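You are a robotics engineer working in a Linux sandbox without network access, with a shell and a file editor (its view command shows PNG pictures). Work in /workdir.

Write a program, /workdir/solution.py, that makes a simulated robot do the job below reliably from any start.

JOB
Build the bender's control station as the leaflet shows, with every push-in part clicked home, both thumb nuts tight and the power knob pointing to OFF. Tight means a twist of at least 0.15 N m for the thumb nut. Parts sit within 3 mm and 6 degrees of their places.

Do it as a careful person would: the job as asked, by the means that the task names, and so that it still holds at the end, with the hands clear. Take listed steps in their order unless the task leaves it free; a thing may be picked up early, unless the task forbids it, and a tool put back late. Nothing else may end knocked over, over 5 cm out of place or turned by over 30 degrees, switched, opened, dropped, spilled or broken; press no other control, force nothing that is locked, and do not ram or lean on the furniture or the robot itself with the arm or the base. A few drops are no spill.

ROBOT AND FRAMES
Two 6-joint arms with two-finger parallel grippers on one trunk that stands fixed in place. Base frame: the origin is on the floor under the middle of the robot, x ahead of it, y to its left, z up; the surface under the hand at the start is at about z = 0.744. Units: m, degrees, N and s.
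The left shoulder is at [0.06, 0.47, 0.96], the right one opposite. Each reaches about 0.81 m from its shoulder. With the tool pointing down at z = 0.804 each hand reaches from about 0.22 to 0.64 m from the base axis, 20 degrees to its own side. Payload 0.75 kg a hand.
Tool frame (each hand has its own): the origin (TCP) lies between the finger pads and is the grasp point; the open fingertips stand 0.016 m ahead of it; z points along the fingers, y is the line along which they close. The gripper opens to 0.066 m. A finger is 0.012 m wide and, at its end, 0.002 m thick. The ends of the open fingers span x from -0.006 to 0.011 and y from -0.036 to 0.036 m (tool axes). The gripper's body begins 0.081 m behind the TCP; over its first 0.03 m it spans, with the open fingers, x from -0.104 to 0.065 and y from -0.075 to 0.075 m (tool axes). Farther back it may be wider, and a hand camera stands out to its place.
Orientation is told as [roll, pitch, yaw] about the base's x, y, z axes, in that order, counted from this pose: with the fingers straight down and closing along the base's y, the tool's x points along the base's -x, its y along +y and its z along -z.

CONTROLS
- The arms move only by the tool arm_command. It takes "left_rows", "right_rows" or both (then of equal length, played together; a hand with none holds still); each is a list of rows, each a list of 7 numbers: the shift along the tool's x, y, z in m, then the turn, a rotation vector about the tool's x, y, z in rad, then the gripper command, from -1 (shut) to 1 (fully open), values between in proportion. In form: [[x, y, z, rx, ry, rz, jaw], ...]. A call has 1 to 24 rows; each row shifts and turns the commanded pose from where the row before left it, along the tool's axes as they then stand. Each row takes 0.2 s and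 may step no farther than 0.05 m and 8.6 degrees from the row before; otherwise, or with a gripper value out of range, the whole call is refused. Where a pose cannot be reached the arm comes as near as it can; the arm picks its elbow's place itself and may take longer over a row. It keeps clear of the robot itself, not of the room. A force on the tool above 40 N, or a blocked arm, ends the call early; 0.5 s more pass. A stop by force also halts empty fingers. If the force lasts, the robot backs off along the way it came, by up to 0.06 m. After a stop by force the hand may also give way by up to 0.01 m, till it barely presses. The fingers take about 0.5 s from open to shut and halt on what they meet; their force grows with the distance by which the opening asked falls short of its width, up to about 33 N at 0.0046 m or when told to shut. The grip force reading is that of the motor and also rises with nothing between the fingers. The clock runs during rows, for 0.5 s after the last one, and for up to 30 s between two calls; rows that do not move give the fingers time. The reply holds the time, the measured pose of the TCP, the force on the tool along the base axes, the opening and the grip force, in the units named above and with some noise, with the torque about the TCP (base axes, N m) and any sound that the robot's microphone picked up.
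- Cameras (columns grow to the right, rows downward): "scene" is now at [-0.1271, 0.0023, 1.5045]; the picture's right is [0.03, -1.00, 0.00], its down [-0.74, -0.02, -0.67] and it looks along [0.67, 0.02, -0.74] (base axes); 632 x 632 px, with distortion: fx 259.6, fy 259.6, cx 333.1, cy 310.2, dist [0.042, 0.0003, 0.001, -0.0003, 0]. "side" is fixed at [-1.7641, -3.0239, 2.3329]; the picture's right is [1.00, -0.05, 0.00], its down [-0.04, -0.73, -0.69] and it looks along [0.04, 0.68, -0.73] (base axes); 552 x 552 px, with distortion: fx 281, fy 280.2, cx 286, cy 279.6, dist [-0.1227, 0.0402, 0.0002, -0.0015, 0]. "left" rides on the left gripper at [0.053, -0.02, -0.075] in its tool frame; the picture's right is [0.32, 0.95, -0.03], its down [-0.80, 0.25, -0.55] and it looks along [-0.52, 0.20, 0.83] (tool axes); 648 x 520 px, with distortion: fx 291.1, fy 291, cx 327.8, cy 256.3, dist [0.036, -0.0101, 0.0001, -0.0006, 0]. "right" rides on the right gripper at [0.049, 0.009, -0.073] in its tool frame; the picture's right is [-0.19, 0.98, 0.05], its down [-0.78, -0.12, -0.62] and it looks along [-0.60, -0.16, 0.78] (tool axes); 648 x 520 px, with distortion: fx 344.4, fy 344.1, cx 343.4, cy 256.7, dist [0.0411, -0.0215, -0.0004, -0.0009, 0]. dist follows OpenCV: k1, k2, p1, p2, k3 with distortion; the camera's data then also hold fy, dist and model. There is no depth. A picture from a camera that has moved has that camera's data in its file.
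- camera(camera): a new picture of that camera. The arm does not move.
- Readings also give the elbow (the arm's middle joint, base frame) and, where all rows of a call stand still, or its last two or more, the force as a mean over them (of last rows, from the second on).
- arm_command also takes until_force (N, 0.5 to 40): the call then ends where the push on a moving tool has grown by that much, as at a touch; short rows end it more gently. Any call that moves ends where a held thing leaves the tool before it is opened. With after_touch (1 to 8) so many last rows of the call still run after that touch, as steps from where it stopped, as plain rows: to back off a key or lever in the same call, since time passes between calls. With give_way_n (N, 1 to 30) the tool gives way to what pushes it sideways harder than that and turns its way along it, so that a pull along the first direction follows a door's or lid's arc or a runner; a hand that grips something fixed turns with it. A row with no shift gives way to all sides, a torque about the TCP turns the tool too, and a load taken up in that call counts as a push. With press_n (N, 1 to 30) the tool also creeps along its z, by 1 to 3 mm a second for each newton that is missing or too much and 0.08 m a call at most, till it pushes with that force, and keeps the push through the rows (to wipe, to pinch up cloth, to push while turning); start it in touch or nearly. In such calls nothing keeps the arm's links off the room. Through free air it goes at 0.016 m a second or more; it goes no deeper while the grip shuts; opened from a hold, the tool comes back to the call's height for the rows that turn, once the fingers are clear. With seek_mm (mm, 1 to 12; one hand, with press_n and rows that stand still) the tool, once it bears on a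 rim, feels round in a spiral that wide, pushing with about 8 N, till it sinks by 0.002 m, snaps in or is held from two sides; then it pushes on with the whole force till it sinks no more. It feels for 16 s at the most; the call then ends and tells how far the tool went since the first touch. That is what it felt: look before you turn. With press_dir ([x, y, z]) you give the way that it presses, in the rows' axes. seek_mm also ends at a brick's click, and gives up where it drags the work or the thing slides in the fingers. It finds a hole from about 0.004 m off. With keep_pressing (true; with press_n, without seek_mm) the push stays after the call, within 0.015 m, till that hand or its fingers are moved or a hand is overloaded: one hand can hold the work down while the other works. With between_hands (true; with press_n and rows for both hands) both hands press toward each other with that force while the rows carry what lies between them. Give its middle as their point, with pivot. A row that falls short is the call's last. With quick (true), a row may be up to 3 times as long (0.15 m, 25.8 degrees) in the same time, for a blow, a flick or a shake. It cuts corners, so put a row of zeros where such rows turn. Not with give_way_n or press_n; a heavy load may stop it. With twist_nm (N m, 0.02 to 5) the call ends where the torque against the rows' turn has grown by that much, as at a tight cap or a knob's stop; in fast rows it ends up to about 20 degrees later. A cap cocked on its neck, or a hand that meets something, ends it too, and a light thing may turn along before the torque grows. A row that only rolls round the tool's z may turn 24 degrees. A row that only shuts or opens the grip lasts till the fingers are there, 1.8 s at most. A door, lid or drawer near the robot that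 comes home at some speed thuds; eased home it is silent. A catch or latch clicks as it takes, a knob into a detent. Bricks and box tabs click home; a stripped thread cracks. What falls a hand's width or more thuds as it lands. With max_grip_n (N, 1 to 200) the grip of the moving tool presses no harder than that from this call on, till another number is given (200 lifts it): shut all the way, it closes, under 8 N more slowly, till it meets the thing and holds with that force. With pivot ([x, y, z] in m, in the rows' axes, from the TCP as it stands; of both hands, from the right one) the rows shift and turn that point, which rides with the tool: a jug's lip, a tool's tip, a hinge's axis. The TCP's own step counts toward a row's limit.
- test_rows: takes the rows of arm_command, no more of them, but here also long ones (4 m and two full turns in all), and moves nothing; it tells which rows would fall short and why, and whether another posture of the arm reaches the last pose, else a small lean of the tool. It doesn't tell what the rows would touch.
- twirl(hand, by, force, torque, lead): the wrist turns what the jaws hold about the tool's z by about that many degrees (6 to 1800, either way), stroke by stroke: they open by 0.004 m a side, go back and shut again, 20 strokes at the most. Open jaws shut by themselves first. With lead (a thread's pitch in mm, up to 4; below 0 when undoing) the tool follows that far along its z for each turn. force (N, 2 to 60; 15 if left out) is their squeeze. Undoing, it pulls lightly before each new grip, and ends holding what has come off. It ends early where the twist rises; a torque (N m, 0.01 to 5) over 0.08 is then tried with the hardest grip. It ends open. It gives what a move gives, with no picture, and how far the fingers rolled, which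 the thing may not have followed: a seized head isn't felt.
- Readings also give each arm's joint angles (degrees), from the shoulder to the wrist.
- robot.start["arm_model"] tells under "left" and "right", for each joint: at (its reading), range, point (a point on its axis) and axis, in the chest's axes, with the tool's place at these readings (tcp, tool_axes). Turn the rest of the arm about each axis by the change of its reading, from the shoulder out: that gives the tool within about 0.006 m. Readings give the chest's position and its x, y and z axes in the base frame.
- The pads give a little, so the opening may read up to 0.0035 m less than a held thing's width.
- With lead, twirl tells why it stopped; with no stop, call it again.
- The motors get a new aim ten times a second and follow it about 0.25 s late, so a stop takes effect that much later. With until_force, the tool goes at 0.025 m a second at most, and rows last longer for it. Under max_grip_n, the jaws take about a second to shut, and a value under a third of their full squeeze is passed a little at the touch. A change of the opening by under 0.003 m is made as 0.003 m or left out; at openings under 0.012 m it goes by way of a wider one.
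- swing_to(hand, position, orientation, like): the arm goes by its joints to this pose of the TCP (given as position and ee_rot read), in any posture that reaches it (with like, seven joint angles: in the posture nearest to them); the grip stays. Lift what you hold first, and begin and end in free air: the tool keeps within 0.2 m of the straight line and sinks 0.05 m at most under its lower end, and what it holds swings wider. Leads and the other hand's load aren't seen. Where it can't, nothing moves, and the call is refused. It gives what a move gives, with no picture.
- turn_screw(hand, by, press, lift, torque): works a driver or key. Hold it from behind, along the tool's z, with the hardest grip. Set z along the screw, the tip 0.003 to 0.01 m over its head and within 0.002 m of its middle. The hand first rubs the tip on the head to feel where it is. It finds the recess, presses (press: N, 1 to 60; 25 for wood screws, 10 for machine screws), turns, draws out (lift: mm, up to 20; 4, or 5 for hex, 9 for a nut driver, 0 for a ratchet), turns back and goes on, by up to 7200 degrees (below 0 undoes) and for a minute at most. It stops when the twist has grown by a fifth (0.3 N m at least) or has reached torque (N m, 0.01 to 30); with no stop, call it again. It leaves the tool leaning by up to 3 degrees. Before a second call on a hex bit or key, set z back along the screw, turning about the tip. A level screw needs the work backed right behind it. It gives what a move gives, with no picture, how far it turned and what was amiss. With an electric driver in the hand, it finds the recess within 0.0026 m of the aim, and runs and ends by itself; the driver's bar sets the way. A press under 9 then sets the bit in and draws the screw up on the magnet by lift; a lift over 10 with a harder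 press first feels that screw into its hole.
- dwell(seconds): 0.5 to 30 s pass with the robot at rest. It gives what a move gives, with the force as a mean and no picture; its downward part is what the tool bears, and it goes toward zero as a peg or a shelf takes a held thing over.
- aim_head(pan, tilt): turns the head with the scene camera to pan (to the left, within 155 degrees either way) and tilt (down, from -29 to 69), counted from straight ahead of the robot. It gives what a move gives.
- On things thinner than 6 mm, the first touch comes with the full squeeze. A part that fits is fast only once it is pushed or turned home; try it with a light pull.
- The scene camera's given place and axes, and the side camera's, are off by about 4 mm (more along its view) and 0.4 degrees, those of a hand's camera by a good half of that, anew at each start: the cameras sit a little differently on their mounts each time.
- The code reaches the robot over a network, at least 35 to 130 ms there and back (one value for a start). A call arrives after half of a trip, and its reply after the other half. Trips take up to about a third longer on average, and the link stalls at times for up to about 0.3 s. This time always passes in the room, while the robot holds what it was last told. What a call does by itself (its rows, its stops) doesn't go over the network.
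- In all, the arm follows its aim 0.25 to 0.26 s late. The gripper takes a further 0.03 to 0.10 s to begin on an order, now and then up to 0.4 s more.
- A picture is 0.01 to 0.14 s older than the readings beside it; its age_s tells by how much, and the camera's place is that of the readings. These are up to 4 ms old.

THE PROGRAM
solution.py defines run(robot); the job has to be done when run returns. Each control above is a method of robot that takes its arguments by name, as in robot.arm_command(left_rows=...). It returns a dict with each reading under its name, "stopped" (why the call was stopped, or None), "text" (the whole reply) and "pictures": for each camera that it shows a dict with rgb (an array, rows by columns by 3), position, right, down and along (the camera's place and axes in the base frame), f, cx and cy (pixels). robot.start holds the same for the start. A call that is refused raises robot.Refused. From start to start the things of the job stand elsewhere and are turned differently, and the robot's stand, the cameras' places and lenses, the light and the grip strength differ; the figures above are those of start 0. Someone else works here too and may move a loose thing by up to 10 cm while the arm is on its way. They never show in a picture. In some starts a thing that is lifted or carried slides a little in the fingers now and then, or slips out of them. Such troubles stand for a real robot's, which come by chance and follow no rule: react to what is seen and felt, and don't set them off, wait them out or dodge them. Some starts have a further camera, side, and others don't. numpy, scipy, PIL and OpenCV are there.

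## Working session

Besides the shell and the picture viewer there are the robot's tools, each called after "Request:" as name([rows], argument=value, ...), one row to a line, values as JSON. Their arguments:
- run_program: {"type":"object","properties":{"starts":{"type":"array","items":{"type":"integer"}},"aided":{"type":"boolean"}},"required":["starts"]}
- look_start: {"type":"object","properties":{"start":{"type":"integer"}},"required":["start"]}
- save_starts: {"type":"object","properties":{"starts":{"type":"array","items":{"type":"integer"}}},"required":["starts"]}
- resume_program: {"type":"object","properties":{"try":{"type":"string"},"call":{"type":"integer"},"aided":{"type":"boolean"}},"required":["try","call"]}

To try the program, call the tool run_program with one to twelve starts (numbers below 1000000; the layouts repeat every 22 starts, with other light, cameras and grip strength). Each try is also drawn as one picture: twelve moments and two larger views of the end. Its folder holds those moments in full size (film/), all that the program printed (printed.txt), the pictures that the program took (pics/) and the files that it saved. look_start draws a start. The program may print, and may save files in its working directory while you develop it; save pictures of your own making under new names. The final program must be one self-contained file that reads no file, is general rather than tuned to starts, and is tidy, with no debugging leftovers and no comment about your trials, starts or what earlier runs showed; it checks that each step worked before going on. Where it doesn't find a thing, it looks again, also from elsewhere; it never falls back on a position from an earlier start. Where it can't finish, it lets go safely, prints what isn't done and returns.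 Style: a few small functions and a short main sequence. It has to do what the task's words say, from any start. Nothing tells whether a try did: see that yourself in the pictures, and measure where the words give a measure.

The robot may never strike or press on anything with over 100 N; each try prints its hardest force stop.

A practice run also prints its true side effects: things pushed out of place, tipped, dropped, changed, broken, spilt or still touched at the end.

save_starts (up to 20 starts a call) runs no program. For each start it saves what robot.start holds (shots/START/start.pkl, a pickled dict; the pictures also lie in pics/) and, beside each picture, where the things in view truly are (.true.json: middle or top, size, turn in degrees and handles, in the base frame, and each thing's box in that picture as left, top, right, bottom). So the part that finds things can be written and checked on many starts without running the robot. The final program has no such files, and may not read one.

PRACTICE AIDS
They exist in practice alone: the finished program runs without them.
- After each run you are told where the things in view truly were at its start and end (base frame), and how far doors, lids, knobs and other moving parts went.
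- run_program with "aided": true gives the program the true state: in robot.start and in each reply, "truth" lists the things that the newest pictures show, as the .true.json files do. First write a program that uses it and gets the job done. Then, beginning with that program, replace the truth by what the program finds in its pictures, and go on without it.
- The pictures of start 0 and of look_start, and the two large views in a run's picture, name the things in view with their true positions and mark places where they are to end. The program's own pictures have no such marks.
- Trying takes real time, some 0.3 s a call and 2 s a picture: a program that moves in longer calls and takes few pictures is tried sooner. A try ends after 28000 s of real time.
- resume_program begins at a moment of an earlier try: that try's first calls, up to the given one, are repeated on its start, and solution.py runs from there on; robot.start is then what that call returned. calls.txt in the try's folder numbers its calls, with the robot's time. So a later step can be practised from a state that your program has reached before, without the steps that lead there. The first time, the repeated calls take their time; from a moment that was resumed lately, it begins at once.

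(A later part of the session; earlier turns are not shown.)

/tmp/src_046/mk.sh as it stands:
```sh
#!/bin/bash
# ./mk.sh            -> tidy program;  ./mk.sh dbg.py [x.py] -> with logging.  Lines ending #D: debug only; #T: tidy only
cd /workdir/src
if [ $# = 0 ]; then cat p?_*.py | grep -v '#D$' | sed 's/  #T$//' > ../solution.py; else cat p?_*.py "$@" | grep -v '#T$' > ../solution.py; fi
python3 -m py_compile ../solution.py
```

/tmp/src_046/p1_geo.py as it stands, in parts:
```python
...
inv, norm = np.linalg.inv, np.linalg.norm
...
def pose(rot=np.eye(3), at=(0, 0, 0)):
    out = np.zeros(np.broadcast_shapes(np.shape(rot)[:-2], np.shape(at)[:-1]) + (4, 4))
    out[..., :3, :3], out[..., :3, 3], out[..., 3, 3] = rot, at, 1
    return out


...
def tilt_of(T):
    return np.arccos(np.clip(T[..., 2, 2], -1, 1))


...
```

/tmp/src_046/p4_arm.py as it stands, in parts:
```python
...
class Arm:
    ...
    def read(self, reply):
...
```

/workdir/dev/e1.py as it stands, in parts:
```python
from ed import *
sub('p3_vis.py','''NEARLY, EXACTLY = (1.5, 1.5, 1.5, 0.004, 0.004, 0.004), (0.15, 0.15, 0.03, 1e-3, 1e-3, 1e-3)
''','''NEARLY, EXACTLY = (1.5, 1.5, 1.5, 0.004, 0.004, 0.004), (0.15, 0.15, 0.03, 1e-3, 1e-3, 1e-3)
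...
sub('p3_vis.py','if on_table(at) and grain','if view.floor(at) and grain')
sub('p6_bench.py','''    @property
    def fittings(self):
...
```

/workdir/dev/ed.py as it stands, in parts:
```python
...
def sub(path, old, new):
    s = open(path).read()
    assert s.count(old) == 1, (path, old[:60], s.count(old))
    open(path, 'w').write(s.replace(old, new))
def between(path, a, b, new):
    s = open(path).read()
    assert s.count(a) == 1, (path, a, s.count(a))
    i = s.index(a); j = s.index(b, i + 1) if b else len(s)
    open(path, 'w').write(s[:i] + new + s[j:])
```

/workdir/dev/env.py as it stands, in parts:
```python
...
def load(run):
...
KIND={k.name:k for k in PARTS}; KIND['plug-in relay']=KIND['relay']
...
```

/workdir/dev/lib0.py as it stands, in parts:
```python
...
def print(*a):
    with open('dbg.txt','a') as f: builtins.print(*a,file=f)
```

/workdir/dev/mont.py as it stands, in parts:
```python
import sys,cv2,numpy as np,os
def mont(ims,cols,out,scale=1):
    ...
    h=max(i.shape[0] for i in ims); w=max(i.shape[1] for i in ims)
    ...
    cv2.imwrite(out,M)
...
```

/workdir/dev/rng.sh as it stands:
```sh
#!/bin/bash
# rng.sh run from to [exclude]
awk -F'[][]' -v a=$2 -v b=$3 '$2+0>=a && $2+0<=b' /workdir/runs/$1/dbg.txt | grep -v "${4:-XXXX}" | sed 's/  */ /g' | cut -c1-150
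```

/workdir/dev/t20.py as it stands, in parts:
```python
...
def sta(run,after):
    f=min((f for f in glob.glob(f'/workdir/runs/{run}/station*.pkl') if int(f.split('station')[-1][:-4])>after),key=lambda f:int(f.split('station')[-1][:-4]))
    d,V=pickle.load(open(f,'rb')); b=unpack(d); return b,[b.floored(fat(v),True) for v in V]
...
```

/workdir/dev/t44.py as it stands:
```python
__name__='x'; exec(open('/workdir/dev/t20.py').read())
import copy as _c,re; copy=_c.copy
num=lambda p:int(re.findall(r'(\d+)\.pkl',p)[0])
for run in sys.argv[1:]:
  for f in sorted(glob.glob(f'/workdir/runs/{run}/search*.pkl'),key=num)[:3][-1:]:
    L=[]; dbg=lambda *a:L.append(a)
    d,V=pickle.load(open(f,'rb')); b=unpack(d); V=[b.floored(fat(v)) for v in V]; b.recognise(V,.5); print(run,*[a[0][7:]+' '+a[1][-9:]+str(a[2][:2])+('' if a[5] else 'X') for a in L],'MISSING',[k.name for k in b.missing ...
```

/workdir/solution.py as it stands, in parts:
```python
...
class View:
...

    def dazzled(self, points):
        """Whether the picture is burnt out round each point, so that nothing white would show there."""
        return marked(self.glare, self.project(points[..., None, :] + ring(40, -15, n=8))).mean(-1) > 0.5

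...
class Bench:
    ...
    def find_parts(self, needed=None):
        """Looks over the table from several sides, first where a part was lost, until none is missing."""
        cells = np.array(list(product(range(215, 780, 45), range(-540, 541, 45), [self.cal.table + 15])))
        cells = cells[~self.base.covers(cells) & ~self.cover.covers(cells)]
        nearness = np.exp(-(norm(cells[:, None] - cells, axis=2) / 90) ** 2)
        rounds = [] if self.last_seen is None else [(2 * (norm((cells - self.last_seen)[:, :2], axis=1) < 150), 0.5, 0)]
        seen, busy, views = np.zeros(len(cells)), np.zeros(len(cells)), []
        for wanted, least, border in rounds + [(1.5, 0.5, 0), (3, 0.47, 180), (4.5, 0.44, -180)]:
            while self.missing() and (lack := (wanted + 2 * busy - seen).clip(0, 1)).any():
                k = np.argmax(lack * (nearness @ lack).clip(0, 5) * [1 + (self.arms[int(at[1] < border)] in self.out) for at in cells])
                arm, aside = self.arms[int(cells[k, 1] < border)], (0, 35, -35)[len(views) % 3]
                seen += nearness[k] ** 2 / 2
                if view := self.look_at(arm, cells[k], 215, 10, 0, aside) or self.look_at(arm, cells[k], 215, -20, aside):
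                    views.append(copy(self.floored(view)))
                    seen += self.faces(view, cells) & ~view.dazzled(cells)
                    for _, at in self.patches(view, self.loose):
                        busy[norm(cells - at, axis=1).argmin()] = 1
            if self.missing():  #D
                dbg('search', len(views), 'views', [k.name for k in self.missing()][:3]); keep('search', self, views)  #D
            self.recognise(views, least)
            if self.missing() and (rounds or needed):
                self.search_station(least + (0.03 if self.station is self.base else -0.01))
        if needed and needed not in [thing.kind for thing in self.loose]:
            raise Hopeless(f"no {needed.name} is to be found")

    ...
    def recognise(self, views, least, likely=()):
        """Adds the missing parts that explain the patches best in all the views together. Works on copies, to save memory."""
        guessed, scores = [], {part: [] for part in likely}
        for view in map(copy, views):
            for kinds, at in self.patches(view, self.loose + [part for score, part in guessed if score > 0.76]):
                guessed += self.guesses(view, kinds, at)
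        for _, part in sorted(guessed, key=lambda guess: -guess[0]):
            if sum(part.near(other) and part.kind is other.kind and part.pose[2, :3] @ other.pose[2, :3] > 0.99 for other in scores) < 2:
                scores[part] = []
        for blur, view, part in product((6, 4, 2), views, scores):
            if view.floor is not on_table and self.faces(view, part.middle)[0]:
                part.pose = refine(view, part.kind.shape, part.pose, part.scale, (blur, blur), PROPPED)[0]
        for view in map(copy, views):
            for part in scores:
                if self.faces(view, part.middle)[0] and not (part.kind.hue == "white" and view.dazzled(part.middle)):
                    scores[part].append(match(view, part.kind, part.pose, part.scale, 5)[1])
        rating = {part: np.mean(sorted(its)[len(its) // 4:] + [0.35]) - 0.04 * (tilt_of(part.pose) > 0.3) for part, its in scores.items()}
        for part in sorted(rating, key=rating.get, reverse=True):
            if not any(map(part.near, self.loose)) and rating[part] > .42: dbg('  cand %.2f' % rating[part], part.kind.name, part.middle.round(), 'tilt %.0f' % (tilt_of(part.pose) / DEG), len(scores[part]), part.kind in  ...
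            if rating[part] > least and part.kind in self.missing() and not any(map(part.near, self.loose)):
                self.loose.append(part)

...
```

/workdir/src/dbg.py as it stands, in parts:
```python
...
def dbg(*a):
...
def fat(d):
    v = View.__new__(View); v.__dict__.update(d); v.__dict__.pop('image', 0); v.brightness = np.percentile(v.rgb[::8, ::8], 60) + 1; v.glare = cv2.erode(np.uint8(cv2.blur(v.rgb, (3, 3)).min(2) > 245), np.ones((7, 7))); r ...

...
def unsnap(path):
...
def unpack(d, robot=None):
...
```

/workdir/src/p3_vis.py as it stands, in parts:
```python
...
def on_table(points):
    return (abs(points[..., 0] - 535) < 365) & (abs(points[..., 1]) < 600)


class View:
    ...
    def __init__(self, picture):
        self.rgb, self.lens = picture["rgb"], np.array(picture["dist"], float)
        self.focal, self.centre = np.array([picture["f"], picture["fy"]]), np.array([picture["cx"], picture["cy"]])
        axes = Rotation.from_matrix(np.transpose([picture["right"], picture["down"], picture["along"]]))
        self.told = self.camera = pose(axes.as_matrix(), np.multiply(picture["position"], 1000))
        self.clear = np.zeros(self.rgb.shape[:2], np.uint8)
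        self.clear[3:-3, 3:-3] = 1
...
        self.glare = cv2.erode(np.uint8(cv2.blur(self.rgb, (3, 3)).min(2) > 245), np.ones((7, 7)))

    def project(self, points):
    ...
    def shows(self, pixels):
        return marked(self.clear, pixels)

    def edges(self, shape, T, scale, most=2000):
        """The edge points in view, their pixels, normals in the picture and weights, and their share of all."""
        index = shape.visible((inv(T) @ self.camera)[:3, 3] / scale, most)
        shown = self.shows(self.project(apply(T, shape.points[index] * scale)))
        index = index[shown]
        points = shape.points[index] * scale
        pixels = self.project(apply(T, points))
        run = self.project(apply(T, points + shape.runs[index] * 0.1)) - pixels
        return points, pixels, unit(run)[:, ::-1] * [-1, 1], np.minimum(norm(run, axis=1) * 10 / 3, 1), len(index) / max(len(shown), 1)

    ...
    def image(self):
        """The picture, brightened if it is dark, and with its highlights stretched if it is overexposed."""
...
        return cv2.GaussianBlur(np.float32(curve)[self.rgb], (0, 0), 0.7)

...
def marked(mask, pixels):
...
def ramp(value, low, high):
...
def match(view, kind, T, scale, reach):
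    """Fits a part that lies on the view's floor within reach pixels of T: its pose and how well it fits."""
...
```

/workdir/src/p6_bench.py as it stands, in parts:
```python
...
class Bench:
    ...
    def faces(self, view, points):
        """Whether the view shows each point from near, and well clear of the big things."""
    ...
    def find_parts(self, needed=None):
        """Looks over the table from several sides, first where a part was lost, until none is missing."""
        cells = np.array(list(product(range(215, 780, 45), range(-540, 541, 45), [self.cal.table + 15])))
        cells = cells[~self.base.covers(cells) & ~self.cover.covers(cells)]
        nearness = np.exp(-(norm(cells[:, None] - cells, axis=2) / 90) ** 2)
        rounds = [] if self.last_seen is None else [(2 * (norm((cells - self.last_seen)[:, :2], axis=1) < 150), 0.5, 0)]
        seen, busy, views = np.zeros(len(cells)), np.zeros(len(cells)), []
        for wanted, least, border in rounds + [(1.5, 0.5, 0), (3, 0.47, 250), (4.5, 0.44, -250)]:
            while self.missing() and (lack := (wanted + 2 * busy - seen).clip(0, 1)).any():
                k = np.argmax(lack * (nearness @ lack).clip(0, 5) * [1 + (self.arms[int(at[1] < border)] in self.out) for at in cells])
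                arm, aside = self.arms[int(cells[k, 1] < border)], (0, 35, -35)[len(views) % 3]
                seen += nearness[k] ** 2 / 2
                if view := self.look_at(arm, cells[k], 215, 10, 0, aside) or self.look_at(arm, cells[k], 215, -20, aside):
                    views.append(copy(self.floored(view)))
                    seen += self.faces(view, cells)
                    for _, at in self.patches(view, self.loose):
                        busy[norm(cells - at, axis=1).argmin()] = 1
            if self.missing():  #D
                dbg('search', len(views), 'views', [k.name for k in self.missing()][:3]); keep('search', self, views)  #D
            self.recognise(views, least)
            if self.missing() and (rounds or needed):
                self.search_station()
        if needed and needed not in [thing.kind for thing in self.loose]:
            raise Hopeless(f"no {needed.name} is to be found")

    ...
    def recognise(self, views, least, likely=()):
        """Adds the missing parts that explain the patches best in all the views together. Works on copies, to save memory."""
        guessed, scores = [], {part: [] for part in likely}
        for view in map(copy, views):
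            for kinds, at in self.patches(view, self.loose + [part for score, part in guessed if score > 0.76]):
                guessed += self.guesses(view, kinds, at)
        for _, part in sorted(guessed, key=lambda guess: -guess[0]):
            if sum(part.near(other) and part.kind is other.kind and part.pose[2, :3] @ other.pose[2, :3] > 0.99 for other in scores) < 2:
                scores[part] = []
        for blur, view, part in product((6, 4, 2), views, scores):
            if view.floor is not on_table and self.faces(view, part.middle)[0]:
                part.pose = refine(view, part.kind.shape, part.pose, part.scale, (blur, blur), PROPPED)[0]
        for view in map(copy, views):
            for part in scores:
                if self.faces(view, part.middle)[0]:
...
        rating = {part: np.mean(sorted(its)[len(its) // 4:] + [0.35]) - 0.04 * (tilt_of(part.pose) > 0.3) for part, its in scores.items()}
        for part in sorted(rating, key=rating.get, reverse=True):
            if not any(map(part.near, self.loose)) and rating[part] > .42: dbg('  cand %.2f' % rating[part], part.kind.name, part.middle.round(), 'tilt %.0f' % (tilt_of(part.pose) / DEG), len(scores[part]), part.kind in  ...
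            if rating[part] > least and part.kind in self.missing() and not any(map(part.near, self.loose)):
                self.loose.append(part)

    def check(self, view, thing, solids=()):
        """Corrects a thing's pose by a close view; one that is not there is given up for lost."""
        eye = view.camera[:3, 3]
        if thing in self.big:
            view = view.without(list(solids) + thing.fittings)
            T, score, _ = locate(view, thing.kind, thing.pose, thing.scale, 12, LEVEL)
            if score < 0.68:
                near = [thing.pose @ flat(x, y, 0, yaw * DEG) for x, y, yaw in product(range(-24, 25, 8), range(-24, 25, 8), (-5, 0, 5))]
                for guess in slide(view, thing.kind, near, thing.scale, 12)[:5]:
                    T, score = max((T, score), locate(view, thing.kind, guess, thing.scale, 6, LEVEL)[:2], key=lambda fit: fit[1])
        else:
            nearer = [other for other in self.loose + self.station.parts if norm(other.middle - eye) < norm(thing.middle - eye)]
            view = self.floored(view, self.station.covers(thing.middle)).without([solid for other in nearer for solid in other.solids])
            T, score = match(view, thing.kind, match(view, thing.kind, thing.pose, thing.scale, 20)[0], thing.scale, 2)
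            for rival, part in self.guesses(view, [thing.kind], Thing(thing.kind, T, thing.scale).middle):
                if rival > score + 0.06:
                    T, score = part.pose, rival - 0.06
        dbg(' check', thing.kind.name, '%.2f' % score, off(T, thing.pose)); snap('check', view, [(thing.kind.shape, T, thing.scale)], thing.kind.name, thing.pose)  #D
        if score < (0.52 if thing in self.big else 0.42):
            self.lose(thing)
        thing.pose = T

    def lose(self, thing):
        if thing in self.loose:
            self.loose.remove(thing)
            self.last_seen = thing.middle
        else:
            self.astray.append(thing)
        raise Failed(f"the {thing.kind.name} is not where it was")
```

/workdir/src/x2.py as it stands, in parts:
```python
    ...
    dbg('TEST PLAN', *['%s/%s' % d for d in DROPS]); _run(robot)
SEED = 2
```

View /tmp/m.png

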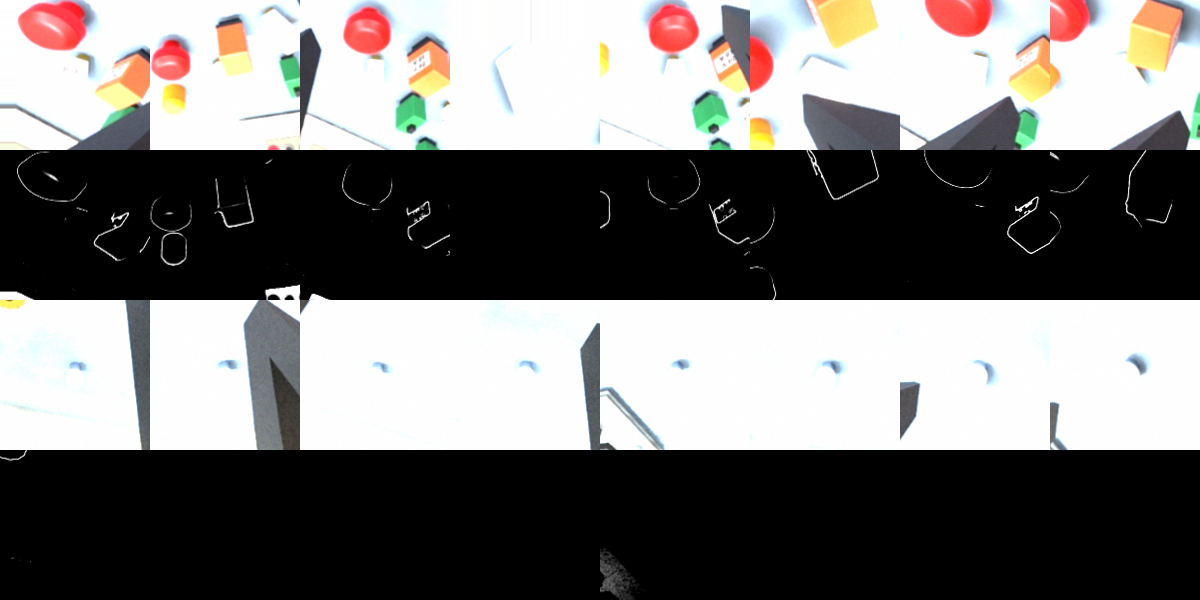

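```bash
cd /workdir/dev; cat > e.py <<'E'
from ed import *
between('p3_vis.py','    def dazzled(self','    def edges(self','')
sub('p3_vis.py','''        self.glare = cv2''','''        self.brightness = np.percentile(self.rgb[::8, ::8], 60) + 1
        self.glare = cv2''')
between('p3_vis.py','        levels, usual = np.arange','        return cv2.GaussianBlur(np.float32(curve)','''        levels, gain, stretch = np.arange(256), max(100 / self.brightness, 1), 80 * ramp(self.brightness, 215, 240)
        curve = 22 * np.sqrt(levels * gain + 10) + stretch * ramp(levels, 205, 255) ** 2
''')
sub('p6_bench.py','seen += self.faces(view, cells) & ~view.dazzled(cells)\n','seen += self.faces(view, cells)\n')
sub('p6_bench.py','''                if self.faces(view, part.middle)[0] and not (part.kind.hue == "white" and view.dazzled(part.middle)):
                    scores[part].append(match(view, part.kind, part.pose, part.scale, 5)[1])
''','''                if self.faces(view, part.middle)[0]:
                    score, dazzled = match(view, part.kind, part.pose, part.scale, 5)[1], part.kind.hue == "white" and view.brightness > 235
                    if score > 0.5 or not dazzled:
                        scores[part].append(score)
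''')
sub('p6_bench.py','(3, 0.47, 180), (4.5, 0.44, -180)','(3, 0.47, 250), (4.5, 0.44, -250)')
sub('dbg.py',"v.glare = cv2","v.brightness = np.percentile(v.rgb[::8, ::8], 60) + 1; v.glare = cv2")
E
python3 e.py; sed -i 's/key=num)\[:1\]/key=num)[:3][-1:]/' t44.py; sed -i 's/b.search_station(.52)/b.search_station()/' t21.py
(python3 t44.py 052_start902 052_start974 & python3 t44.py 052_start904 052_start924; wait)
cat > t47.py <<'E'
exec(open('/workdir/dev/env.py').read())
import copy as _c; copy=_c.copy
for run in '052_start902','052_start112','052_start924','052_start974':
  print(run,end=' ')
  for f in sorted(glob.glob(f'/workdir/runs/{run}/e*_check.pkl')):
    v,kind,guess,T,sc=unsnap(f)
    if kind in KIND and KIND[kind].hue=='white' and guess[2,3]<760 and tilt_of(guess)<.01:
        v.level=guess[2,3]; U,s=match(v,KIND[kind],match(v,KIND[kind],guess,sc,20)[0],sc,2); print(kind[:4],'%.2f %.0f %.1f;'%(s,v.brightness,norm((U-T)[:3,3])),end=' ')
  print()
E
python3 t47.py
```

```text
052_start904 0.77 thumb nut[475. 149.] MISSING []
052_start924 0.76 utton cap[ 517. -316.] 0.75 thumb nut[ 566. -398.] 0.75 utton cap[ 388. -385.] 0.74 relay[ 512. -257.] 0.74 lamp lens[ 586. -341.] 0.73 act block[ 626. -143.] 0.73 e carrier[ 556. -173.] 0.72 e carrier[ 512. -217.] 0.71 e carrier[ 559. -276.] 0.70 act block[ 576. -217.] 0.69 relay[424. -72.] 0.69 act block[ 344. -208.] 0.69 thumb nut[323. 137.] 0.67 ilot bulb[291. 301.] 0.65 utton cap[373. 241.] 0.63 ower knob[350. 367.] MISSING []
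052_start902 0.59 e carrier[ 557. -172.] 0.52 e carrier[ 561. -277.] 0.48 e carrier[ 187. -387.] 0.48 e carrier[ 188. -387.] 0.47 e carrier[ 188. -407.] 0.43 e carrier[ 227. -589.] MISSING ['fuse carrier']
052_start974 0.80 thumb nut[500. 216.] 0.79 utton cap[ 623. -411.] 0.78 utton cap[ 258. -425.] 0.77 thumb nut[509.  70.] 0.77 lamp lens[ 515. -257.] 0.75 e carrier[493. 292.] 0.75 act block[ 618. -355.] 0.74 act block[ 563. -221.] 0.73 act block[ 482. -340.] 0.72 e carrier[ 366. -264.] 0.68 relay[ 620. -262.] 0.65 utton cap[ 545. -470.] 0.65 relay[ 428. -286.] 0.64 ower knob[ 527. -388.] 0.63 e carrier[ 494. -296.] 0.63 ilot bulb[416. 118.] 0.45 e carrier[186. 136.]X MISSING []
052_start902 fuse 0.25 255 0.1; 
052_start112 fuse 0.85 156 0.0; fuse 0.87 178 0.0; fuse 0.89 175 0.0; fuse 0.89 173 0.0; fuse 0.86 188 0.0; pilo 0.35 255 0.0; pilo 0.65 254 0.1; 
052_start924 fuse 0.85 190 0.0; fuse 0.83 192 0.0; fuse 0.85 158 0.0; pilo 0.81 160 0.0; 
052_start974 pilo 0.87 152 0.0; pilo 0.85 142 0.0; fuse 0.89 214 0.0; fuse 0.82 194 0.0; fuse 0.89 151 0.0; pilo 0.86 158 0.0; 
```

```bash
cd /workdir/dev; (python3 t21.py 0 & python3 t21.py 1; wait) | sed 's/array//g' | cut -c1-100
```

```text
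bulb 322,-71,820 13s ('0.48', 'pilot bulb', ([321., -69., 820.]), 'tilt 90')
none 17s
blk 309,-30,829 7s ('0.61', 'black button cap', ([307., -30., 828.]), 'tilt 26')
lens 353,18,827 3s ('0.72', 'lamp lens', ([352.,  17., 829.]), 'tilt 1')
nut 343,76,819 4s ('0.75', 'thumb nut', ([346.,  74., 819.]), 'tilt 1')
g 294,-5,761 10s ('0.59', 'green contact block', ([293.,  -1., 762.]), 'tilt 84')
g 305,0,771 9s ('0.56', 'green contact block', ([304.,  -1., 773.]), 'tilt 93')
none 9s
none 24s ('0.49', 'fuse carrier', ([351., -77., 772.]), 'tilt 8') ('0.46', 'fuse carrier', ([329., -
bulb 322,-71,820 15s ('0.49', 'pilot bulb', ([321., -69., 820.]), 'tilt 91')
fuse 349,4,763 40s ('0.62', 'fuse carrier', ([349.,   4., 763.]), 'tilt 79') ('0.46', 'fuse carrier'
knob 270,27,831 34s
blk 285,-25,815 8s ('0.64', 'black button cap', ([285., -25., 816.]), 'tilt 36')
bulb 348,-32,824 14s ('0.54', 'pilot bulb', ([349., -32., 823.]), 'tilt 3')
stop 294,-71,828 5s ('0.69', 'stop button cap', ([293., -71., 832.]), 'tilt 19')
bulb 348,72,810 14s ('0.61', 'pilot bulb', ([347.,  72., 810.]), 'tilt 4')
relay 343,26,780 10s ('0.74', 'relay', ([342.,  22., 783.]), 'tilt 0') ('0.45', 'relay', ([326., -21
none 5s
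```

```bash
cd /workdir/dev; cat > e.py <<'E'
from ed import *
sub('p3_vis.py','''        return marked(self.clear, pixels)
''','''        return marked(self.clear, pixels)

    def washes_out(self, kind):
        return kind.hue == "white" and self.brightness > 235
''')
sub('p3_vis.py','(abs(points[..., 0] - 535) < 365)','(abs(points[..., 0] - 550) < 350)')
sub('p6_bench.py','''                    score, dazzled = match(view, part.kind, part.pose, part.scale, 5)[1], part.kind.hue == "white" and view.brightness > 235
                    if score > 0.5 or not dazzled:
''','''                    score = match(view, part.kind, part.pose, part.scale, 5)[1]
                    if score > 0.5 or not view.washes_out(part.kind):
''')
sub('p6_bench.py','(0.52 if thing in self.big else 0.42)','(0.52 if thing in self.big else 0.42 - 0.2 * view.washes_out(thing.kind))')
E
python3 e.py; cd ../src; sed -i 's/^SEED = 2/SEED = 2/' x2.py; ./mk.sh dbg.py x2.py; for s in 112 901 903 905 906 924 974 977; do echo $s $(grep -h "TROUBLE\|left the tool" ../runs/052_start$s/dbg.txt | sed 's/.*TROUBLE//; s/is not where it was/lost/' | tr '\n' ';'); done; cat ../dev/sum.sh
```

```text
112 the relay lost; the pilot bulb lost;
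901 the relay lost;[1085] >> stopped in row 6 (left hand): the held thing left the tool; the commanded pose is now the measured one; the left hand is caught; the thumb nut lost; the thumb nut has moved; the thumb nut has moved; the lamp lens has moved; the lamp lens has moved;
903 the relay lost;
905 the hand does not get to the relay;
906
924
974 the black button cap sits badly in the hand;
977 the cover does not go on;
#!/bin/bash
cd /workdir/runs; for d in $1*; do echo "== $d $(tail -1 $d/calls.txt) $(grep END $d/dbg.txt) snaps $(grep -c 'heard: \(snap\|pop\)' $d/dbg.txt) lands $(grep -c ' land ' $d/dbg.txt)"; tail -3 $d/printed.txt | cut -c1-200; grep -h "TROUBLE\|>>" $d/dbg.txt | grep -v "heard: snap\|heard: pop\|torque grew" | cut -c1-150 | head -${2:-10}; done
```

Request:
run_program(starts=[116,126,129,130,131,132,133,135])

```text
start 116: the program ran to its end; ended at 4200 s after 2322 calls; force stops 1, the hardest at 40 N; side effects: none; picture: runs/053_start116/film.png
truly, at the start (base frame, m): control station base middle [0.455, -0.076, 0.785], turned -108.0 degrees; control station cover middle [0.666, 0.202, 0.784], turned -97.0 degrees; plug-in relay middle [0.619, -0.266, 0.771], turned -136.0 degrees; plug-in relay middle [0.428, -0.289, 0.771], turned 130.0 degrees; fuse carrier middle [0.497, 0.289, 0.765], turned -46.0 degrees; fuse carrier middle [0.494, -0.3, 0.765], turned -122.0 degrees; fuse carrier middle [0.366, -0.267, 0.765], turned 122.0 degrees; green contact block middle [0.481, -0.343, 0.768], turned 78.0 degrees; green contact block middle [0.616, -0.36, 0.768], turned 140.0 degrees; red contact block middle [0.563, -0.225, 0.768], turned -81.0 degrees; green button cap middle [0.255, -0.426, 0.761], turned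 -77.0 degrees; black button cap middle [0.543, -0.474, 0.761], turned -78.0 degrees; stop button cap middle [0.622, -0.416, 0.765], turned -69.0 degrees; power knob middle [0.525, -0.392, 0.764], turned -107.0 degrees; pilot bulb middle [0.418, 0.114, 0.76], turned -88.0 degrees; lamp lens middle [0.514, -0.26, 0.761], turned -66.0 degrees
truly, at the end (base frame, m): control station base middle [0.309, -0.034, 0.785], turned -90.0 degrees; control station cover middle [0.309, -0.034, 0.79], turned -90.0 degrees; green button cap middle [0.255, -0.426, 0.761], turned -77.0 degrees; black button cap middle [0.543, -0.474, 0.761], turned -78.0 degrees; stop button cap middle [0.622, -0.416, 0.765], turned -69.0 degrees; power knob middle [0.525, -0.392, 0.764], turned -107.0 degrees; pilot bulb middle [0.309, -0.029, 0.82], turned -87.0 degrees; lamp lens middle [0.514, -0.26, 0.761], turned -66.0 degrees; thumb nut middle [0.34, -0.13, 0.821], turned 56.0 degrees; thumb nut middle [0.34, 0.063, 0.821], turned -58.0 degrees
Stopped, as no pilot bulb is to be found. Not done: pilot bulb, lamp lens, power knob, green button cap, black button cap, stop button cap

start 126: the program ran to its end; ended at 3649 s after 2054 calls; force stops 0; side effects: none; picture: runs/053_start126/film.png
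truly, at the start (base frame, m): control station base middle [0.481, 0.053, 0.773], turned -65.0 degrees; control station cover middle [0.684, 0.351, 0.772], turned -98.0 degrees; plug-in relay middle [0.64, -0.137, 0.759], turned -43.0 degrees; plug-in relay middle [0.507, -0.229, 0.759], turned 0.0 degrees; fuse carrier middle [0.481, -0.109, 0.754], turned 98.0 degrees; fuse carrier middle [0.6, -0.21, 0.754], turned -144.0 degrees; fuse carrier middle [0.559, -0.284, 0.754], turned -115.0 degrees; green contact block middle [0.557, -0.129, 0.756], turned -112.0 degrees; green contact block middle [0.32, -0.263, 0.756], turned -66.0 degrees; red contact block middle [0.329, -0.142, 0.756], turned 39.0 degrees; green button cap middle [0.507, -0.329, 0.749], turned -86.0 degrees; black button cap middle [0.516, 0.319, 0.749], turned -70.0 degrees; stop button cap middle [0.618, -0.334, 0.754], turned -78.0 degrees; power knob middle [0.624, -0.257, 0.753], turned -105.0 degrees; pilot bulb middle [0.44, 0.326, 0.748], turned -69.0 degrees; lamp lens middle [0.483, 0.264, 0.75], turned -40.0 degrees
truly, at the end (base frame, m): control station base middle [0.312, 0.033, 0.773], turned -83.0 degrees; control station cover middle [0.312, 0.032, 0.778], turned -83.0 degrees; green button cap middle [0.289, 0.051, 0.811], turned 39.0 degrees; black button cap middle [0.294, 0.008, 0.811], turned -39.0 degrees; stop button cap middle [0.299, -0.034, 0.816], turned 8.0 degrees; power knob middle [0.285, 0.093, 0.815], turned -83.0 degrees; lamp lens middle [0.344, 0.036, 0.815], turned 163.0 degrees; thumb nut middle [0.331, 0.13, 0.808], turned -166.0 degrees; thumb nut middle [0.353, -0.058, 0.808], turned 83.0 degrees
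The control station is built.

start 129: the program ran to its end; ended at 3672 s after 2109 calls; force stops 0; side effects: none; picture: runs/053_start129/film.png
truly, at the start (base frame, m): control station base middle [0.455, 0.08, 0.783], turned -94.0 degrees; control station cover middle [0.581, 0.386, 0.782], turned -100.0 degrees; plug-in relay middle [0.456, -0.155, 0.768], turned -10.0 degrees; plug-in relay middle [0.653, -0.098, 0.768], turned -114.0 degrees; fuse carrier middle [0.416, -0.192, 0.763], turned 105.0 degrees; fuse carrier middle [0.432, -0.224, 0.763], turned 120.0 degrees; fuse carrier middle [0.505, -0.236, 0.763], turned -91.0 degrees; green contact block middle [0.596, -0.097, 0.766], turned -166.0 degrees; green contact block middle [0.612, -0.14, 0.766], turned -75.0 degrees; red contact block middle [0.617, 0.015, 0.766], turned -99.0 degrees; green button cap middle [0.379, -0.255, 0.758], turned -61.0 degrees; black button cap middle [0.454, 0.229, 0.758], turned -62.0 degrees; stop button cap middle [0.662, -0.202, 0.763], turned -58.0 degrees; power knob middle [0.381, 0.367, 0.762], turned -128.0 degrees; pilot bulb middle [0.465, -0.342, 0.758], turned -96.0 degrees; lamp lens middle [0.539, -0.163, 0.759], turned -77.0 degrees
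truly, at the end (base frame, m): control station base middle [0.307, -0.003, 0.783], turned -92.0 degrees; control station cover middle [0.306, -0.004, 0.788], turned -92.0 degrees; green button cap middle [0.285, 0.019, 0.823], turned 108.0 degrees; black button cap middle [0.284, -0.025, 0.823], turned 132.0 degrees; stop button cap middle [0.282, -0.069, 0.828], turned 58.0 degrees; power knob middle [0.289, 0.063, 0.827], turned -92.0 degrees; lamp lens middle [0.339, -0.005, 0.827], turned 54.0 degrees; thumb nut middle [0.334, -0.102, 0.82], turned 32.0 degrees; thumb nut middle [0.342, 0.093, 0.82], turned -110.0 degrees
The control station is built.

start 130: the program ran to its end; ended at 3116 s after 1802 calls; force stops 0; side effects: none; picture: runs/053_start130/film.png
truly, at the start (base frame, m): control station base middle [0.476, -0.05, 0.776], turned -64.0 degrees; control station cover middle [0.618, 0.311, 0.774], turned -87.0 degrees; plug-in relay middle [0.374, -0.348, 0.759], turned 0.0 degrees; plug-in relay middle [0.564, -0.362, 0.759], turned 15.0 degrees; fuse carrier middle [0.493, 0.304, 0.753], turned -110.0 degrees; fuse carrier middle [0.719, -0.388, 0.753], turned -168.0 degrees; fuse carrier middle [0.507, -0.276, 0.753], turned -89.0 degrees; green contact block middle [0.45, -0.235, 0.757], turned -85.0 degrees; green contact block middle [0.636, -0.365, 0.757], turned 144.0 degrees; red contact block middle [0.443, -0.328, 0.757], turned -78.0 degrees; green button cap middle [0.453, -0.42, 0.748], turned -83.0 degrees; black button cap middle [0.602, -0.28, 0.748], turned -61.0 degrees; stop button cap middle [0.722, -0.282, 0.753], turned -82.0 degrees; power knob middle [0.636, -0.141, 0.752], turned -93.0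 degrees; pilot bulb middle [0.584, -0.239, 0.747], turned -80.0 degrees; lamp lens middle [0.345, 0.351, 0.749], turned -91.0 degrees
truly, at the end (base frame, m): control station base middle [0.309, -0.036, 0.776], turned -88.0 degrees; control station cover middle [0.618, 0.311, 0.774], turned -87.0 degrees; plug-in relay middle [0.34, 0.029, 0.771], turned -88.0 degrees; plug-in relay middle [0.341, -0.015, 0.771], turned 92.0 degrees; fuse carrier middle [0.344, -0.083, 0.765], turned -87.0 degrees; fuse carrier middle [0.345, -0.11, 0.765], turned 92.0 degrees; fuse carrier middle [0.343, -0.055, 0.765], turned 92.0 degrees; green contact block middle [0.28, -0.013, 0.768], turned 94.0 degrees; green contact block middle [0.282, -0.061, 0.768], turned -87.0 degrees; red contact block middle [0.342, -0.116, 0.791], turned -15.0 degrees; green button cap middle [0.453, -0.42, 0.748], turned -83.0 degrees; black button cap middle [0.602, -0.28, 0.748], turned -61.0 degrees; stop button cap middle [0.722, -0.282, 0.753], turned -82.0 degrees; power knob middle [0.636, -0.141, 0.752], turned -93.0 degrees; pilot bulb middle [0.584, -0.239, 0.747], turned -80.0 degrees; lamp lens middle [0.345, 0.351, 0.749], turned -91.0 degrees
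Stopped, as no red contact block is to be found. Not done: red contact block, cover, thumb nut, thumb nut, pilot bulb, lamp lens, power knob, green button cap, black button cap, stop button cap

start 131: the program ran to its end; ended at 3462 s after 2033 calls; force stops 0; side effects: none; picture: runs/053_start131/film.png
truly, at the start (base frame, m): control station base middle [0.501, 0.07, 0.767], turned -75.0 degrees; control station cover middle [0.546, 0.424, 0.766], turned -87.0 degrees; plug-in relay middle [0.542, -0.13, 0.752], turned -154.0 degrees; plug-in relay middle [0.535, -0.362, 0.752], turned 29.0 degrees; fuse carrier middle [0.38, -0.278, 0.747], turned -57.0 degrees; fuse carrier middle [0.38, -0.027, 0.747], turned -89.0 degrees; fuse carrier middle [0.548, -0.171, 0.747], turned -86.0 degrees; green contact block middle [0.405, 0.47, 0.749], turned 84.0 degrees; green contact block middle [0.603, -0.159, 0.749], turned 128.0 degrees; red contact block middle [0.417, -0.111, 0.749], turned -52.0 degrees; green button cap middle [0.402, -0.182, 0.742], turned -72.0 degrees; black button cap middle [0.577, -0.272, 0.742], turned -78.0 degrees; stop button cap middle [0.579, -0.085, 0.747], turned -35.0 degrees; power knob middle [0.637, -0.233, 0.746], turned -111.0 degrees; pilot bulb middle [0.249, 0.353, 0.741], turned -103.0 degrees; lamp lens middle [0.546, -0.21, 0.743], turned -90.0 degrees
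truly, at the end (base frame, m): control station base middle [0.312, 0.033, 0.767], turned -84.0 degrees; control station cover middle [0.546, 0.424, 0.766], turned -87.0 degrees; plug-in relay middle [0.34, 0.054, 0.763], turned -84.0 degrees; plug-in relay middle [0.336, 0.094, 0.763], turned -84.0 degrees; fuse carrier middle [0.347, -0.007, 0.757], turned -84.0 degrees; fuse carrier middle [0.344, 0.018, 0.757], turned 96.0 degrees; fuse carrier middle [0.35, -0.032, 0.757], turned 96.0 degrees; green contact block middle [0.285, 0.052, 0.76], turned 96.0 degrees; green contact block middle [0.289, 0.009, 0.76], turned -84.0 degrees; red contact block middle [0.317, 0.012, 0.78], turned -125.0 degrees; green button cap middle [0.402, -0.182, 0.742], turned -72.0 degrees; black button cap middle [0.577, -0.272, 0.742], turned -78.0 degrees; stop button cap middle [0.579, -0.085, 0.747], turned -35.0 degrees; power knob middle [0.637, -0.233, 0.746], turned -111.0 degrees; pilot bulb middle [0.249, 0.353, 0.741], turned -103.0 degrees; lamp lens middle [0.546, -0.21, 0.743], turned -90.0 degrees
Stopped, as no red contact block is to be found. Not done: red contact block, cover, thumb nut, thumb nut, pilot bulb, lamp lens, power knob, green button cap, black button cap, stop button cap

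start 132: the program ran to its end; ended at 4498 s after 2540 calls; force stops 0; side effects: none; picture: runs/053_start132/film.png
truly, at the start (base frame, m): control station base middle [0.532, 0.032, 0.781], turned -116.0 degrees; control station cover middle [0.572, 0.31, 0.78], turned -76.0 degrees; plug-in relay middle [0.335, -0.097, 0.766], turned 147.0 degrees; plug-in relay middle [0.528, -0.255, 0.766], turned -160.0 degrees; fuse carrier middle [0.574, -0.141, 0.76], turned -175.0 degrees; fuse carrier middle [0.51, -0.219, 0.76], turned -66.0 degrees; fuse carrier middle [0.372, -0.271, 0.76], turned -101.0 degrees; green contact block middle [0.584, -0.233, 0.763], turned 92.0 degrees; green contact block middle [0.626, -0.146, 0.763], turned -8.0 degrees; red contact block middle [0.36, -0.219, 0.763], turned -103.0 degrees; green button cap middle [0.314, 0.324, 0.756], turned -73.0 degrees; black button cap middle [0.497, -0.337, 0.756], turned -118.0 degrees; stop button cap middle [0.458, -0.416, 0.76], turned -68.0 degrees; power knob middle [0.553, -0.199, 0.759], turned -82.0 degrees; pilot bulb middle [0.382, 0.268, 0.755], turned -48.0 degrees; lamp lens middle [0.344, 0.143, 0.756], turned -76.0 degrees
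truly, at the end (base frame, m): control station base middle [0.319, 0.001, 0.781], turned -89.0 degrees; control station cover middle [0.319, 0.0, 0.786], turned -89.0 degrees; green button cap middle [0.297, 0.022, 0.823], turned -93.0 degrees; black button cap middle [0.497, -0.337, 0.756], turned -118.0 degrees; stop button cap middle [0.458, -0.416, 0.76], turned -68.0 degrees; power knob middle [0.297, 0.067, 0.825], turned -89.0 degrees; lamp lens middle [0.353, 0.001, 0.825], turned -43.0 degrees; thumb nut middle [0.349, 0.101, 0.818], turned -17.0 degrees; thumb nut middle [0.353, -0.099, 0.818], turned 104.0 degrees
Stopped, as no green button cap is to be found. Not done: green button cap, black button cap, stop button cap

start 133: the program ran to its end; ended at 4469 s after 2530 calls; force stops 0; side effects: none; picture: runs/053_start133/film.png
truly, at the start (base frame, m): control station base middle [0.448, 0.147, 0.78], turned -79.0 degrees; control station cover middle [0.508, 0.462, 0.778], turned -87.0 degrees; plug-in relay middle [0.552, -0.142, 0.763], turned -60.0 degrees; plug-in relay middle [0.623, -0.101, 0.763], turned -89.0 degrees; fuse carrier middle [0.533, -0.055, 0.757], turned -53.0 degrees; fuse carrier middle [0.415, -0.032, 0.757], turned 108.0 degrees; fuse carrier middle [0.703, -0.219, 0.757], turned 5.0 degrees; green contact block middle [0.572, -0.086, 0.761], turned 105.0 degrees; green contact block middle [0.638, -0.184, 0.761], turned 35.0 degrees; red contact block middle [0.372, -0.07, 0.761], turned -106.0 degrees; green button cap middle [0.47, -0.203, 0.752], turned -64.0 degrees; black button cap middle [0.518, -0.111, 0.752], turned -89.0 degrees; stop button cap middle [0.435, -0.095, 0.757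], turned -64.0 degrees; power knob middle [0.57, 0.009, 0.756], turned -100.0 degrees; pilot bulb middle [0.374, 0.375, 0.752], turned -71.0 degrees; lamp lens middle [0.249, 0.48, 0.753], turned -86.0 degrees
truly, at the end (base frame, m): control station base middle [0.318, 0.032, 0.78], turned -83.0 degrees; control station cover middle [0.319, 0.031, 0.785], turned -83.0 degrees; green button cap middle [0.292, 0.052, 0.823], turned -8.0 degrees; black button cap middle [0.298, 0.004, 0.823], turned -72.0 degrees; stop button cap middle [0.304, -0.044, 0.829], turned -171.0 degrees; power knob middle [0.288, 0.1, 0.828], turned -83.0 degrees; lamp lens middle [0.355, 0.036, 0.828], turned -49.0 degrees; thumb nut middle [0.339, 0.143, 0.82], turned -107.0 degrees; thumb nut middle [0.366, -0.071, 0.82], turned -142.0 degrees
The control station is built.

start 135: the program ran to its end; ended at 3453 s after 1943 calls; force stops 0; side effects: none; picture: runs/053_start135/film.png
truly, at the start (base frame, m): control station base middle [0.526, 0.007, 0.78], turned -73.0 degrees; control station cover middle [0.602, 0.304, 0.779], turned -112.0 degrees; plug-in relay middle [0.56, -0.179, 0.764], turned -109.0 degrees; plug-in relay middle [0.513, -0.287, 0.764], turned 24.0 degrees; fuse carrier middle [0.608, -0.273, 0.758], turned 175.0 degrees; fuse carrier middle [0.6, -0.224, 0.758], turned -107.0 degrees; fuse carrier middle [0.66, -0.251, 0.758], turned 179.0 degrees; green contact block middle [0.338, -0.122, 0.762], turned -113.0 degrees; green contact block middle [0.379, -0.208, 0.762], turned -102.0 degrees; red contact block middle [0.396, -0.316, 0.762], turned -81.0 degrees; green button cap middle [0.403, 0.331, 0.753], turned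 -88.0 degrees; black button cap middle [0.464, 0.248, 0.753], turned -90.0 degrees; stop button cap middle [0.596, -0.37, 0.758], turned -118.0 degrees; power knob middle [0.634, -0.181, 0.757], turned -80.0 degrees; pilot bulb middle [0.515, -0.359, 0.753], turned -80.0 degrees; lamp lens middle [0.393, -0.14, 0.754], turned -99.0 degrees
truly, at the end (base frame, m): control station base middle [0.301, -0.004, 0.78], turned -82.0 degrees; control station cover middle [0.301, -0.004, 0.785], turned -82.0 degrees; green button cap middle [0.275, 0.016, 0.823], turned -139.0 degrees; black button cap middle [0.282, -0.031, 0.823], turned 128.0 degrees; stop button cap middle [0.289, -0.078, 0.828], turned 38.0 degrees; power knob middle [0.27, 0.063, 0.827], turned -82.0 degrees; lamp lens middle [0.337, 0.001, 0.827], turned -130.0 degrees; thumb nut middle [0.319, 0.105, 0.819], turned 162.0 degrees; thumb nut middle [0.35, -0.103, 0.819], turned -106.0 degrees
The control station is built.
```

```bash
cd /workdir/dev; rm -rf ../runs/*/pics; for s in 116 130 131 132; do grep "TEST DROP\|cand\|force" ../runs/053_start$s/dbg.txt | tail -4 | cut -c1-110; echo; done; cat > t40.py <<'E'
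exec(open('/workdir/dev/env.py').read())
import copy as _c,re; copy=_c.copy
ims=[]
num=lambda p:int(re.findall(r'(\d+)\.pkl',p)[0])
for run,at,base in ('053_start116',(309,-29,820),(309,-34)),('053_start130',(342,-116,791),(309,-36)),('053_start131',(317,12,780),(312,33)),('053_start132',(297,22,823),(319,1)):
    d,V=pickle.load(open(sorted(glob.glob(f'/workdir/runs/{run}/station*.pkl'),key=num)[-4],'rb')); b=unpack(d); V=[fat(v) for v in V]; at=np.array(at,float); at[:2]+=b.base.pose[:2,3]-base
    for v in V:
        ims.append(cv2.getRectSubPix(v.rgb[...,::-1].copy(),(150,150),tuple(map(float,v.project(at))))); cv2.putText(ims[-1],str(int(b.faces(v,at)[0])),(2,12),0,.5,(255,0,255),2)
mont(ims,8,'/tmp/m.png')
E
python3 t40.py
```

```text
[2204]   cand 0.45 pilot bulb [309. -27. 819.] tilt 88 8 True
[2310]   cand 0.46 pilot bulb [309. -27. 819.] tilt 88 8 True
[2310]   cand 0.46 pilot bulb [309. -27. 819.] tilt 88 8 True
[2310]   cand 0.45 pilot bulb [309. -27. 819.] tilt 88 8 True

[356]   cand 0.70 relay [ 512. -332.  760.] tilt 0 5 True
[379] TEST DROP relay hover [348.  31. 784.]
[441]   cand 0.71 relay [347.  30. 779.] tilt 1 5 True
[808] TEST DROP red contact block carry [ 341. -106.  848.]

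[419]   cand 0.66 fuse carrier [390. -23. 746.] tilt 0 4 True
[822] TEST DROP red contact block carry [344.  -0. 846.]
[1281]   cand 0.44 red contact block [298. -28. 757.] tilt 17 8 True
[1854]   cand 0.42 red contact block [299. -29. 758.] tilt 10 8 True

[604]   cand 0.43 fuse carrier [324. -27. 770.] tilt 10 8 False
[604]   cand 0.42 fuse carrier [324. -27. 771.] tilt 10 8 False
[1337]   cand 0.74 green button cap [339. 348. 757.] tilt 0 5 True
[1359] TEST DROP green button cap rim [299.  23. 826.]
```

View /tmp/m.png

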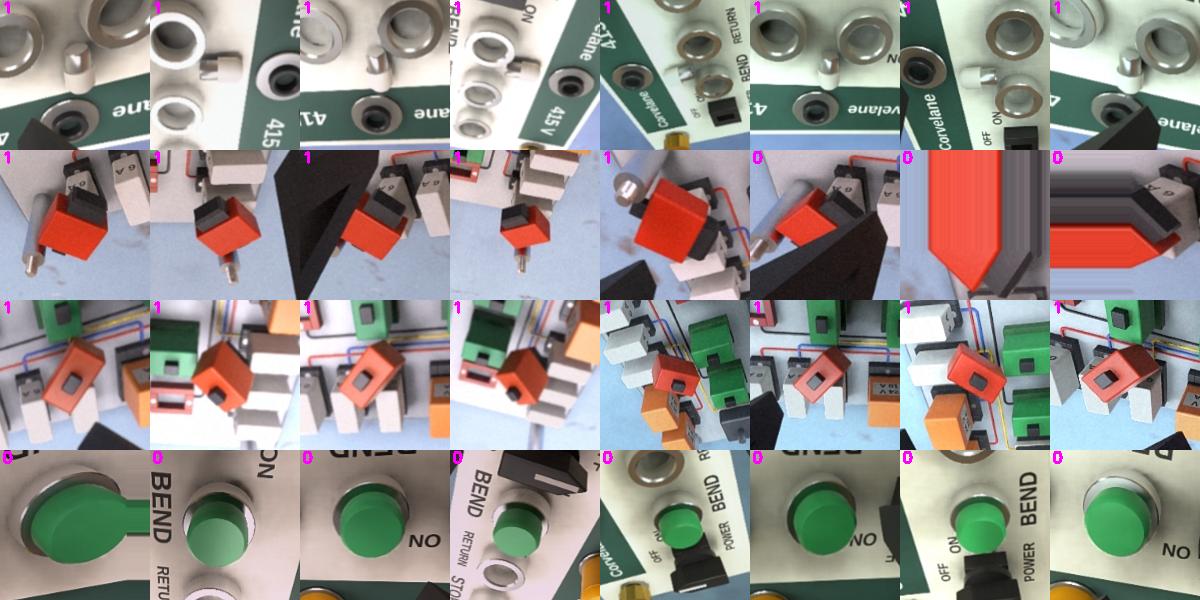

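```bash
cd /workdir/dev; ./rng.sh 053_start132 1355 1368; python3 - <<'E'
import glob,re
n=0
for f in sorted(glob.glob('/workdir/runs/0[345]*/dbg.txt')):
    L=open(f).read().split('\n'); n+= 'built' in open(f.replace('dbg','printed')).read()
    for i,l in enumerate(L):
        if 'held thing left' in l and not any('TEST DROP' in x for x in L[max(i-4,0):i]):
            prev=[x for x in L[max(i-3,0):i]][-1].split()[1:3]; c=next((re.sub(' +',' ',x)[12:62] for x in L[i:i+25] if 'cand' in x),'')
            print(f.split('/')[3],l.split()[0],l.split()[5],'after',*prev,'->',c)
print(n)
E
```

```text
[1355] held green button cap 0.65 0.66 [-0.05 0.01 -0.03] [-0. -0.01 -0.07 0.04 0.05 -0.03] 21.3
[1355] check cover 0.82 [-0.01 -0.15 0.23 0.07 -0.15 0.04]
[1358] watch 0.84 [-0.11 -0.23 0.41 0. 0.1 -0.01]
[1358] gauge [-0.61 1.28 0. ] 2.17
[1359] TEST DROP green button cap rim [299. 23. 826.]
[1363] TROUBLE the green button cap is not where it was
[1363] ===== fit green button cap (-22.5, -22, 59.3) cpu 208
031_start44 [774] 16 after stroke [-0.31 -> 
033_start67 [821] 7 after gripped 25.8 -> .72 thumb nut [211. 374. 750.] tilt 0 3 True
035_start80 [424] 6 after held green -> 
035_start84 [601] 4 after >> heard: -> .67 red contact block [194. -87. 755.] tilt 0 3 Tr
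035_start84 [798] 7 after gripped 24.7 -> .68 thumb nut [482. 391. 744.] tilt 0 4 True
035_start85 [737] 9 after stroke [-0.75 -> 
035_start85 [755] 9 after grip [ -> 
035_start85 [773] 8 after grip [-0.2 -> 
035_start85 [790] 8 after grip [-0.15 -> 
041_start98 [2186] 3 after >> heard: -> 0.67 stop button cap [ 232. -138. 759.] tilt 63 3 
043_start106 [869] 6 after held thumb -> .64 thumb nut [479. 471. 744.] tilt 0 5 True
043_start89 [1564] 6 after held power -> 0.55 power knob [ 415. -317. 754.] tilt 122 4 True
043_start89 [1733] 6 after held power -> 0.54 power knob [ 357. -442. 754.] tilt 122 3 True
045_start107 [982] 7 after gripped 23.2 -> 0.72 thumb nut [ 464. -162. 760.] tilt 90 5 True
045_start113 [770] 7 after gripped 25.1 -> .77 thumb nut [408. 192. 749.] tilt 0 8 True
045_start120 [830] 5 after held cover -> 
046_start116 [869] 23 after >> heard: -> .62 red contact block [394. -0. 758.] tilt 90 4 Tr
046_start116 [1082] 7 after gripped 22.6 -> 0.70 thumb nut [476. 257. 759.] tilt 0 5 True
046_start122 [868] 4 after held cover -> 
046_start122 [1121] 7 after gripped 24.6 -> 0.78 thumb nut [475. -1. 757.] tilt 0 6 True
052_start901 [1085] 6 after held thumb -> 0.69 thumb nut [493. 311. 740.] tilt 0 3 True
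053_start133 [1200] 6 after held thumb -> 0.67 thumb nut [ 315. -295. 749.] tilt 0 4 True
053_start133 [1281] 5 after >> heard: -> 0.63 thumb nut [ 374. -276. 752.] tilt 46 4 True
57
```

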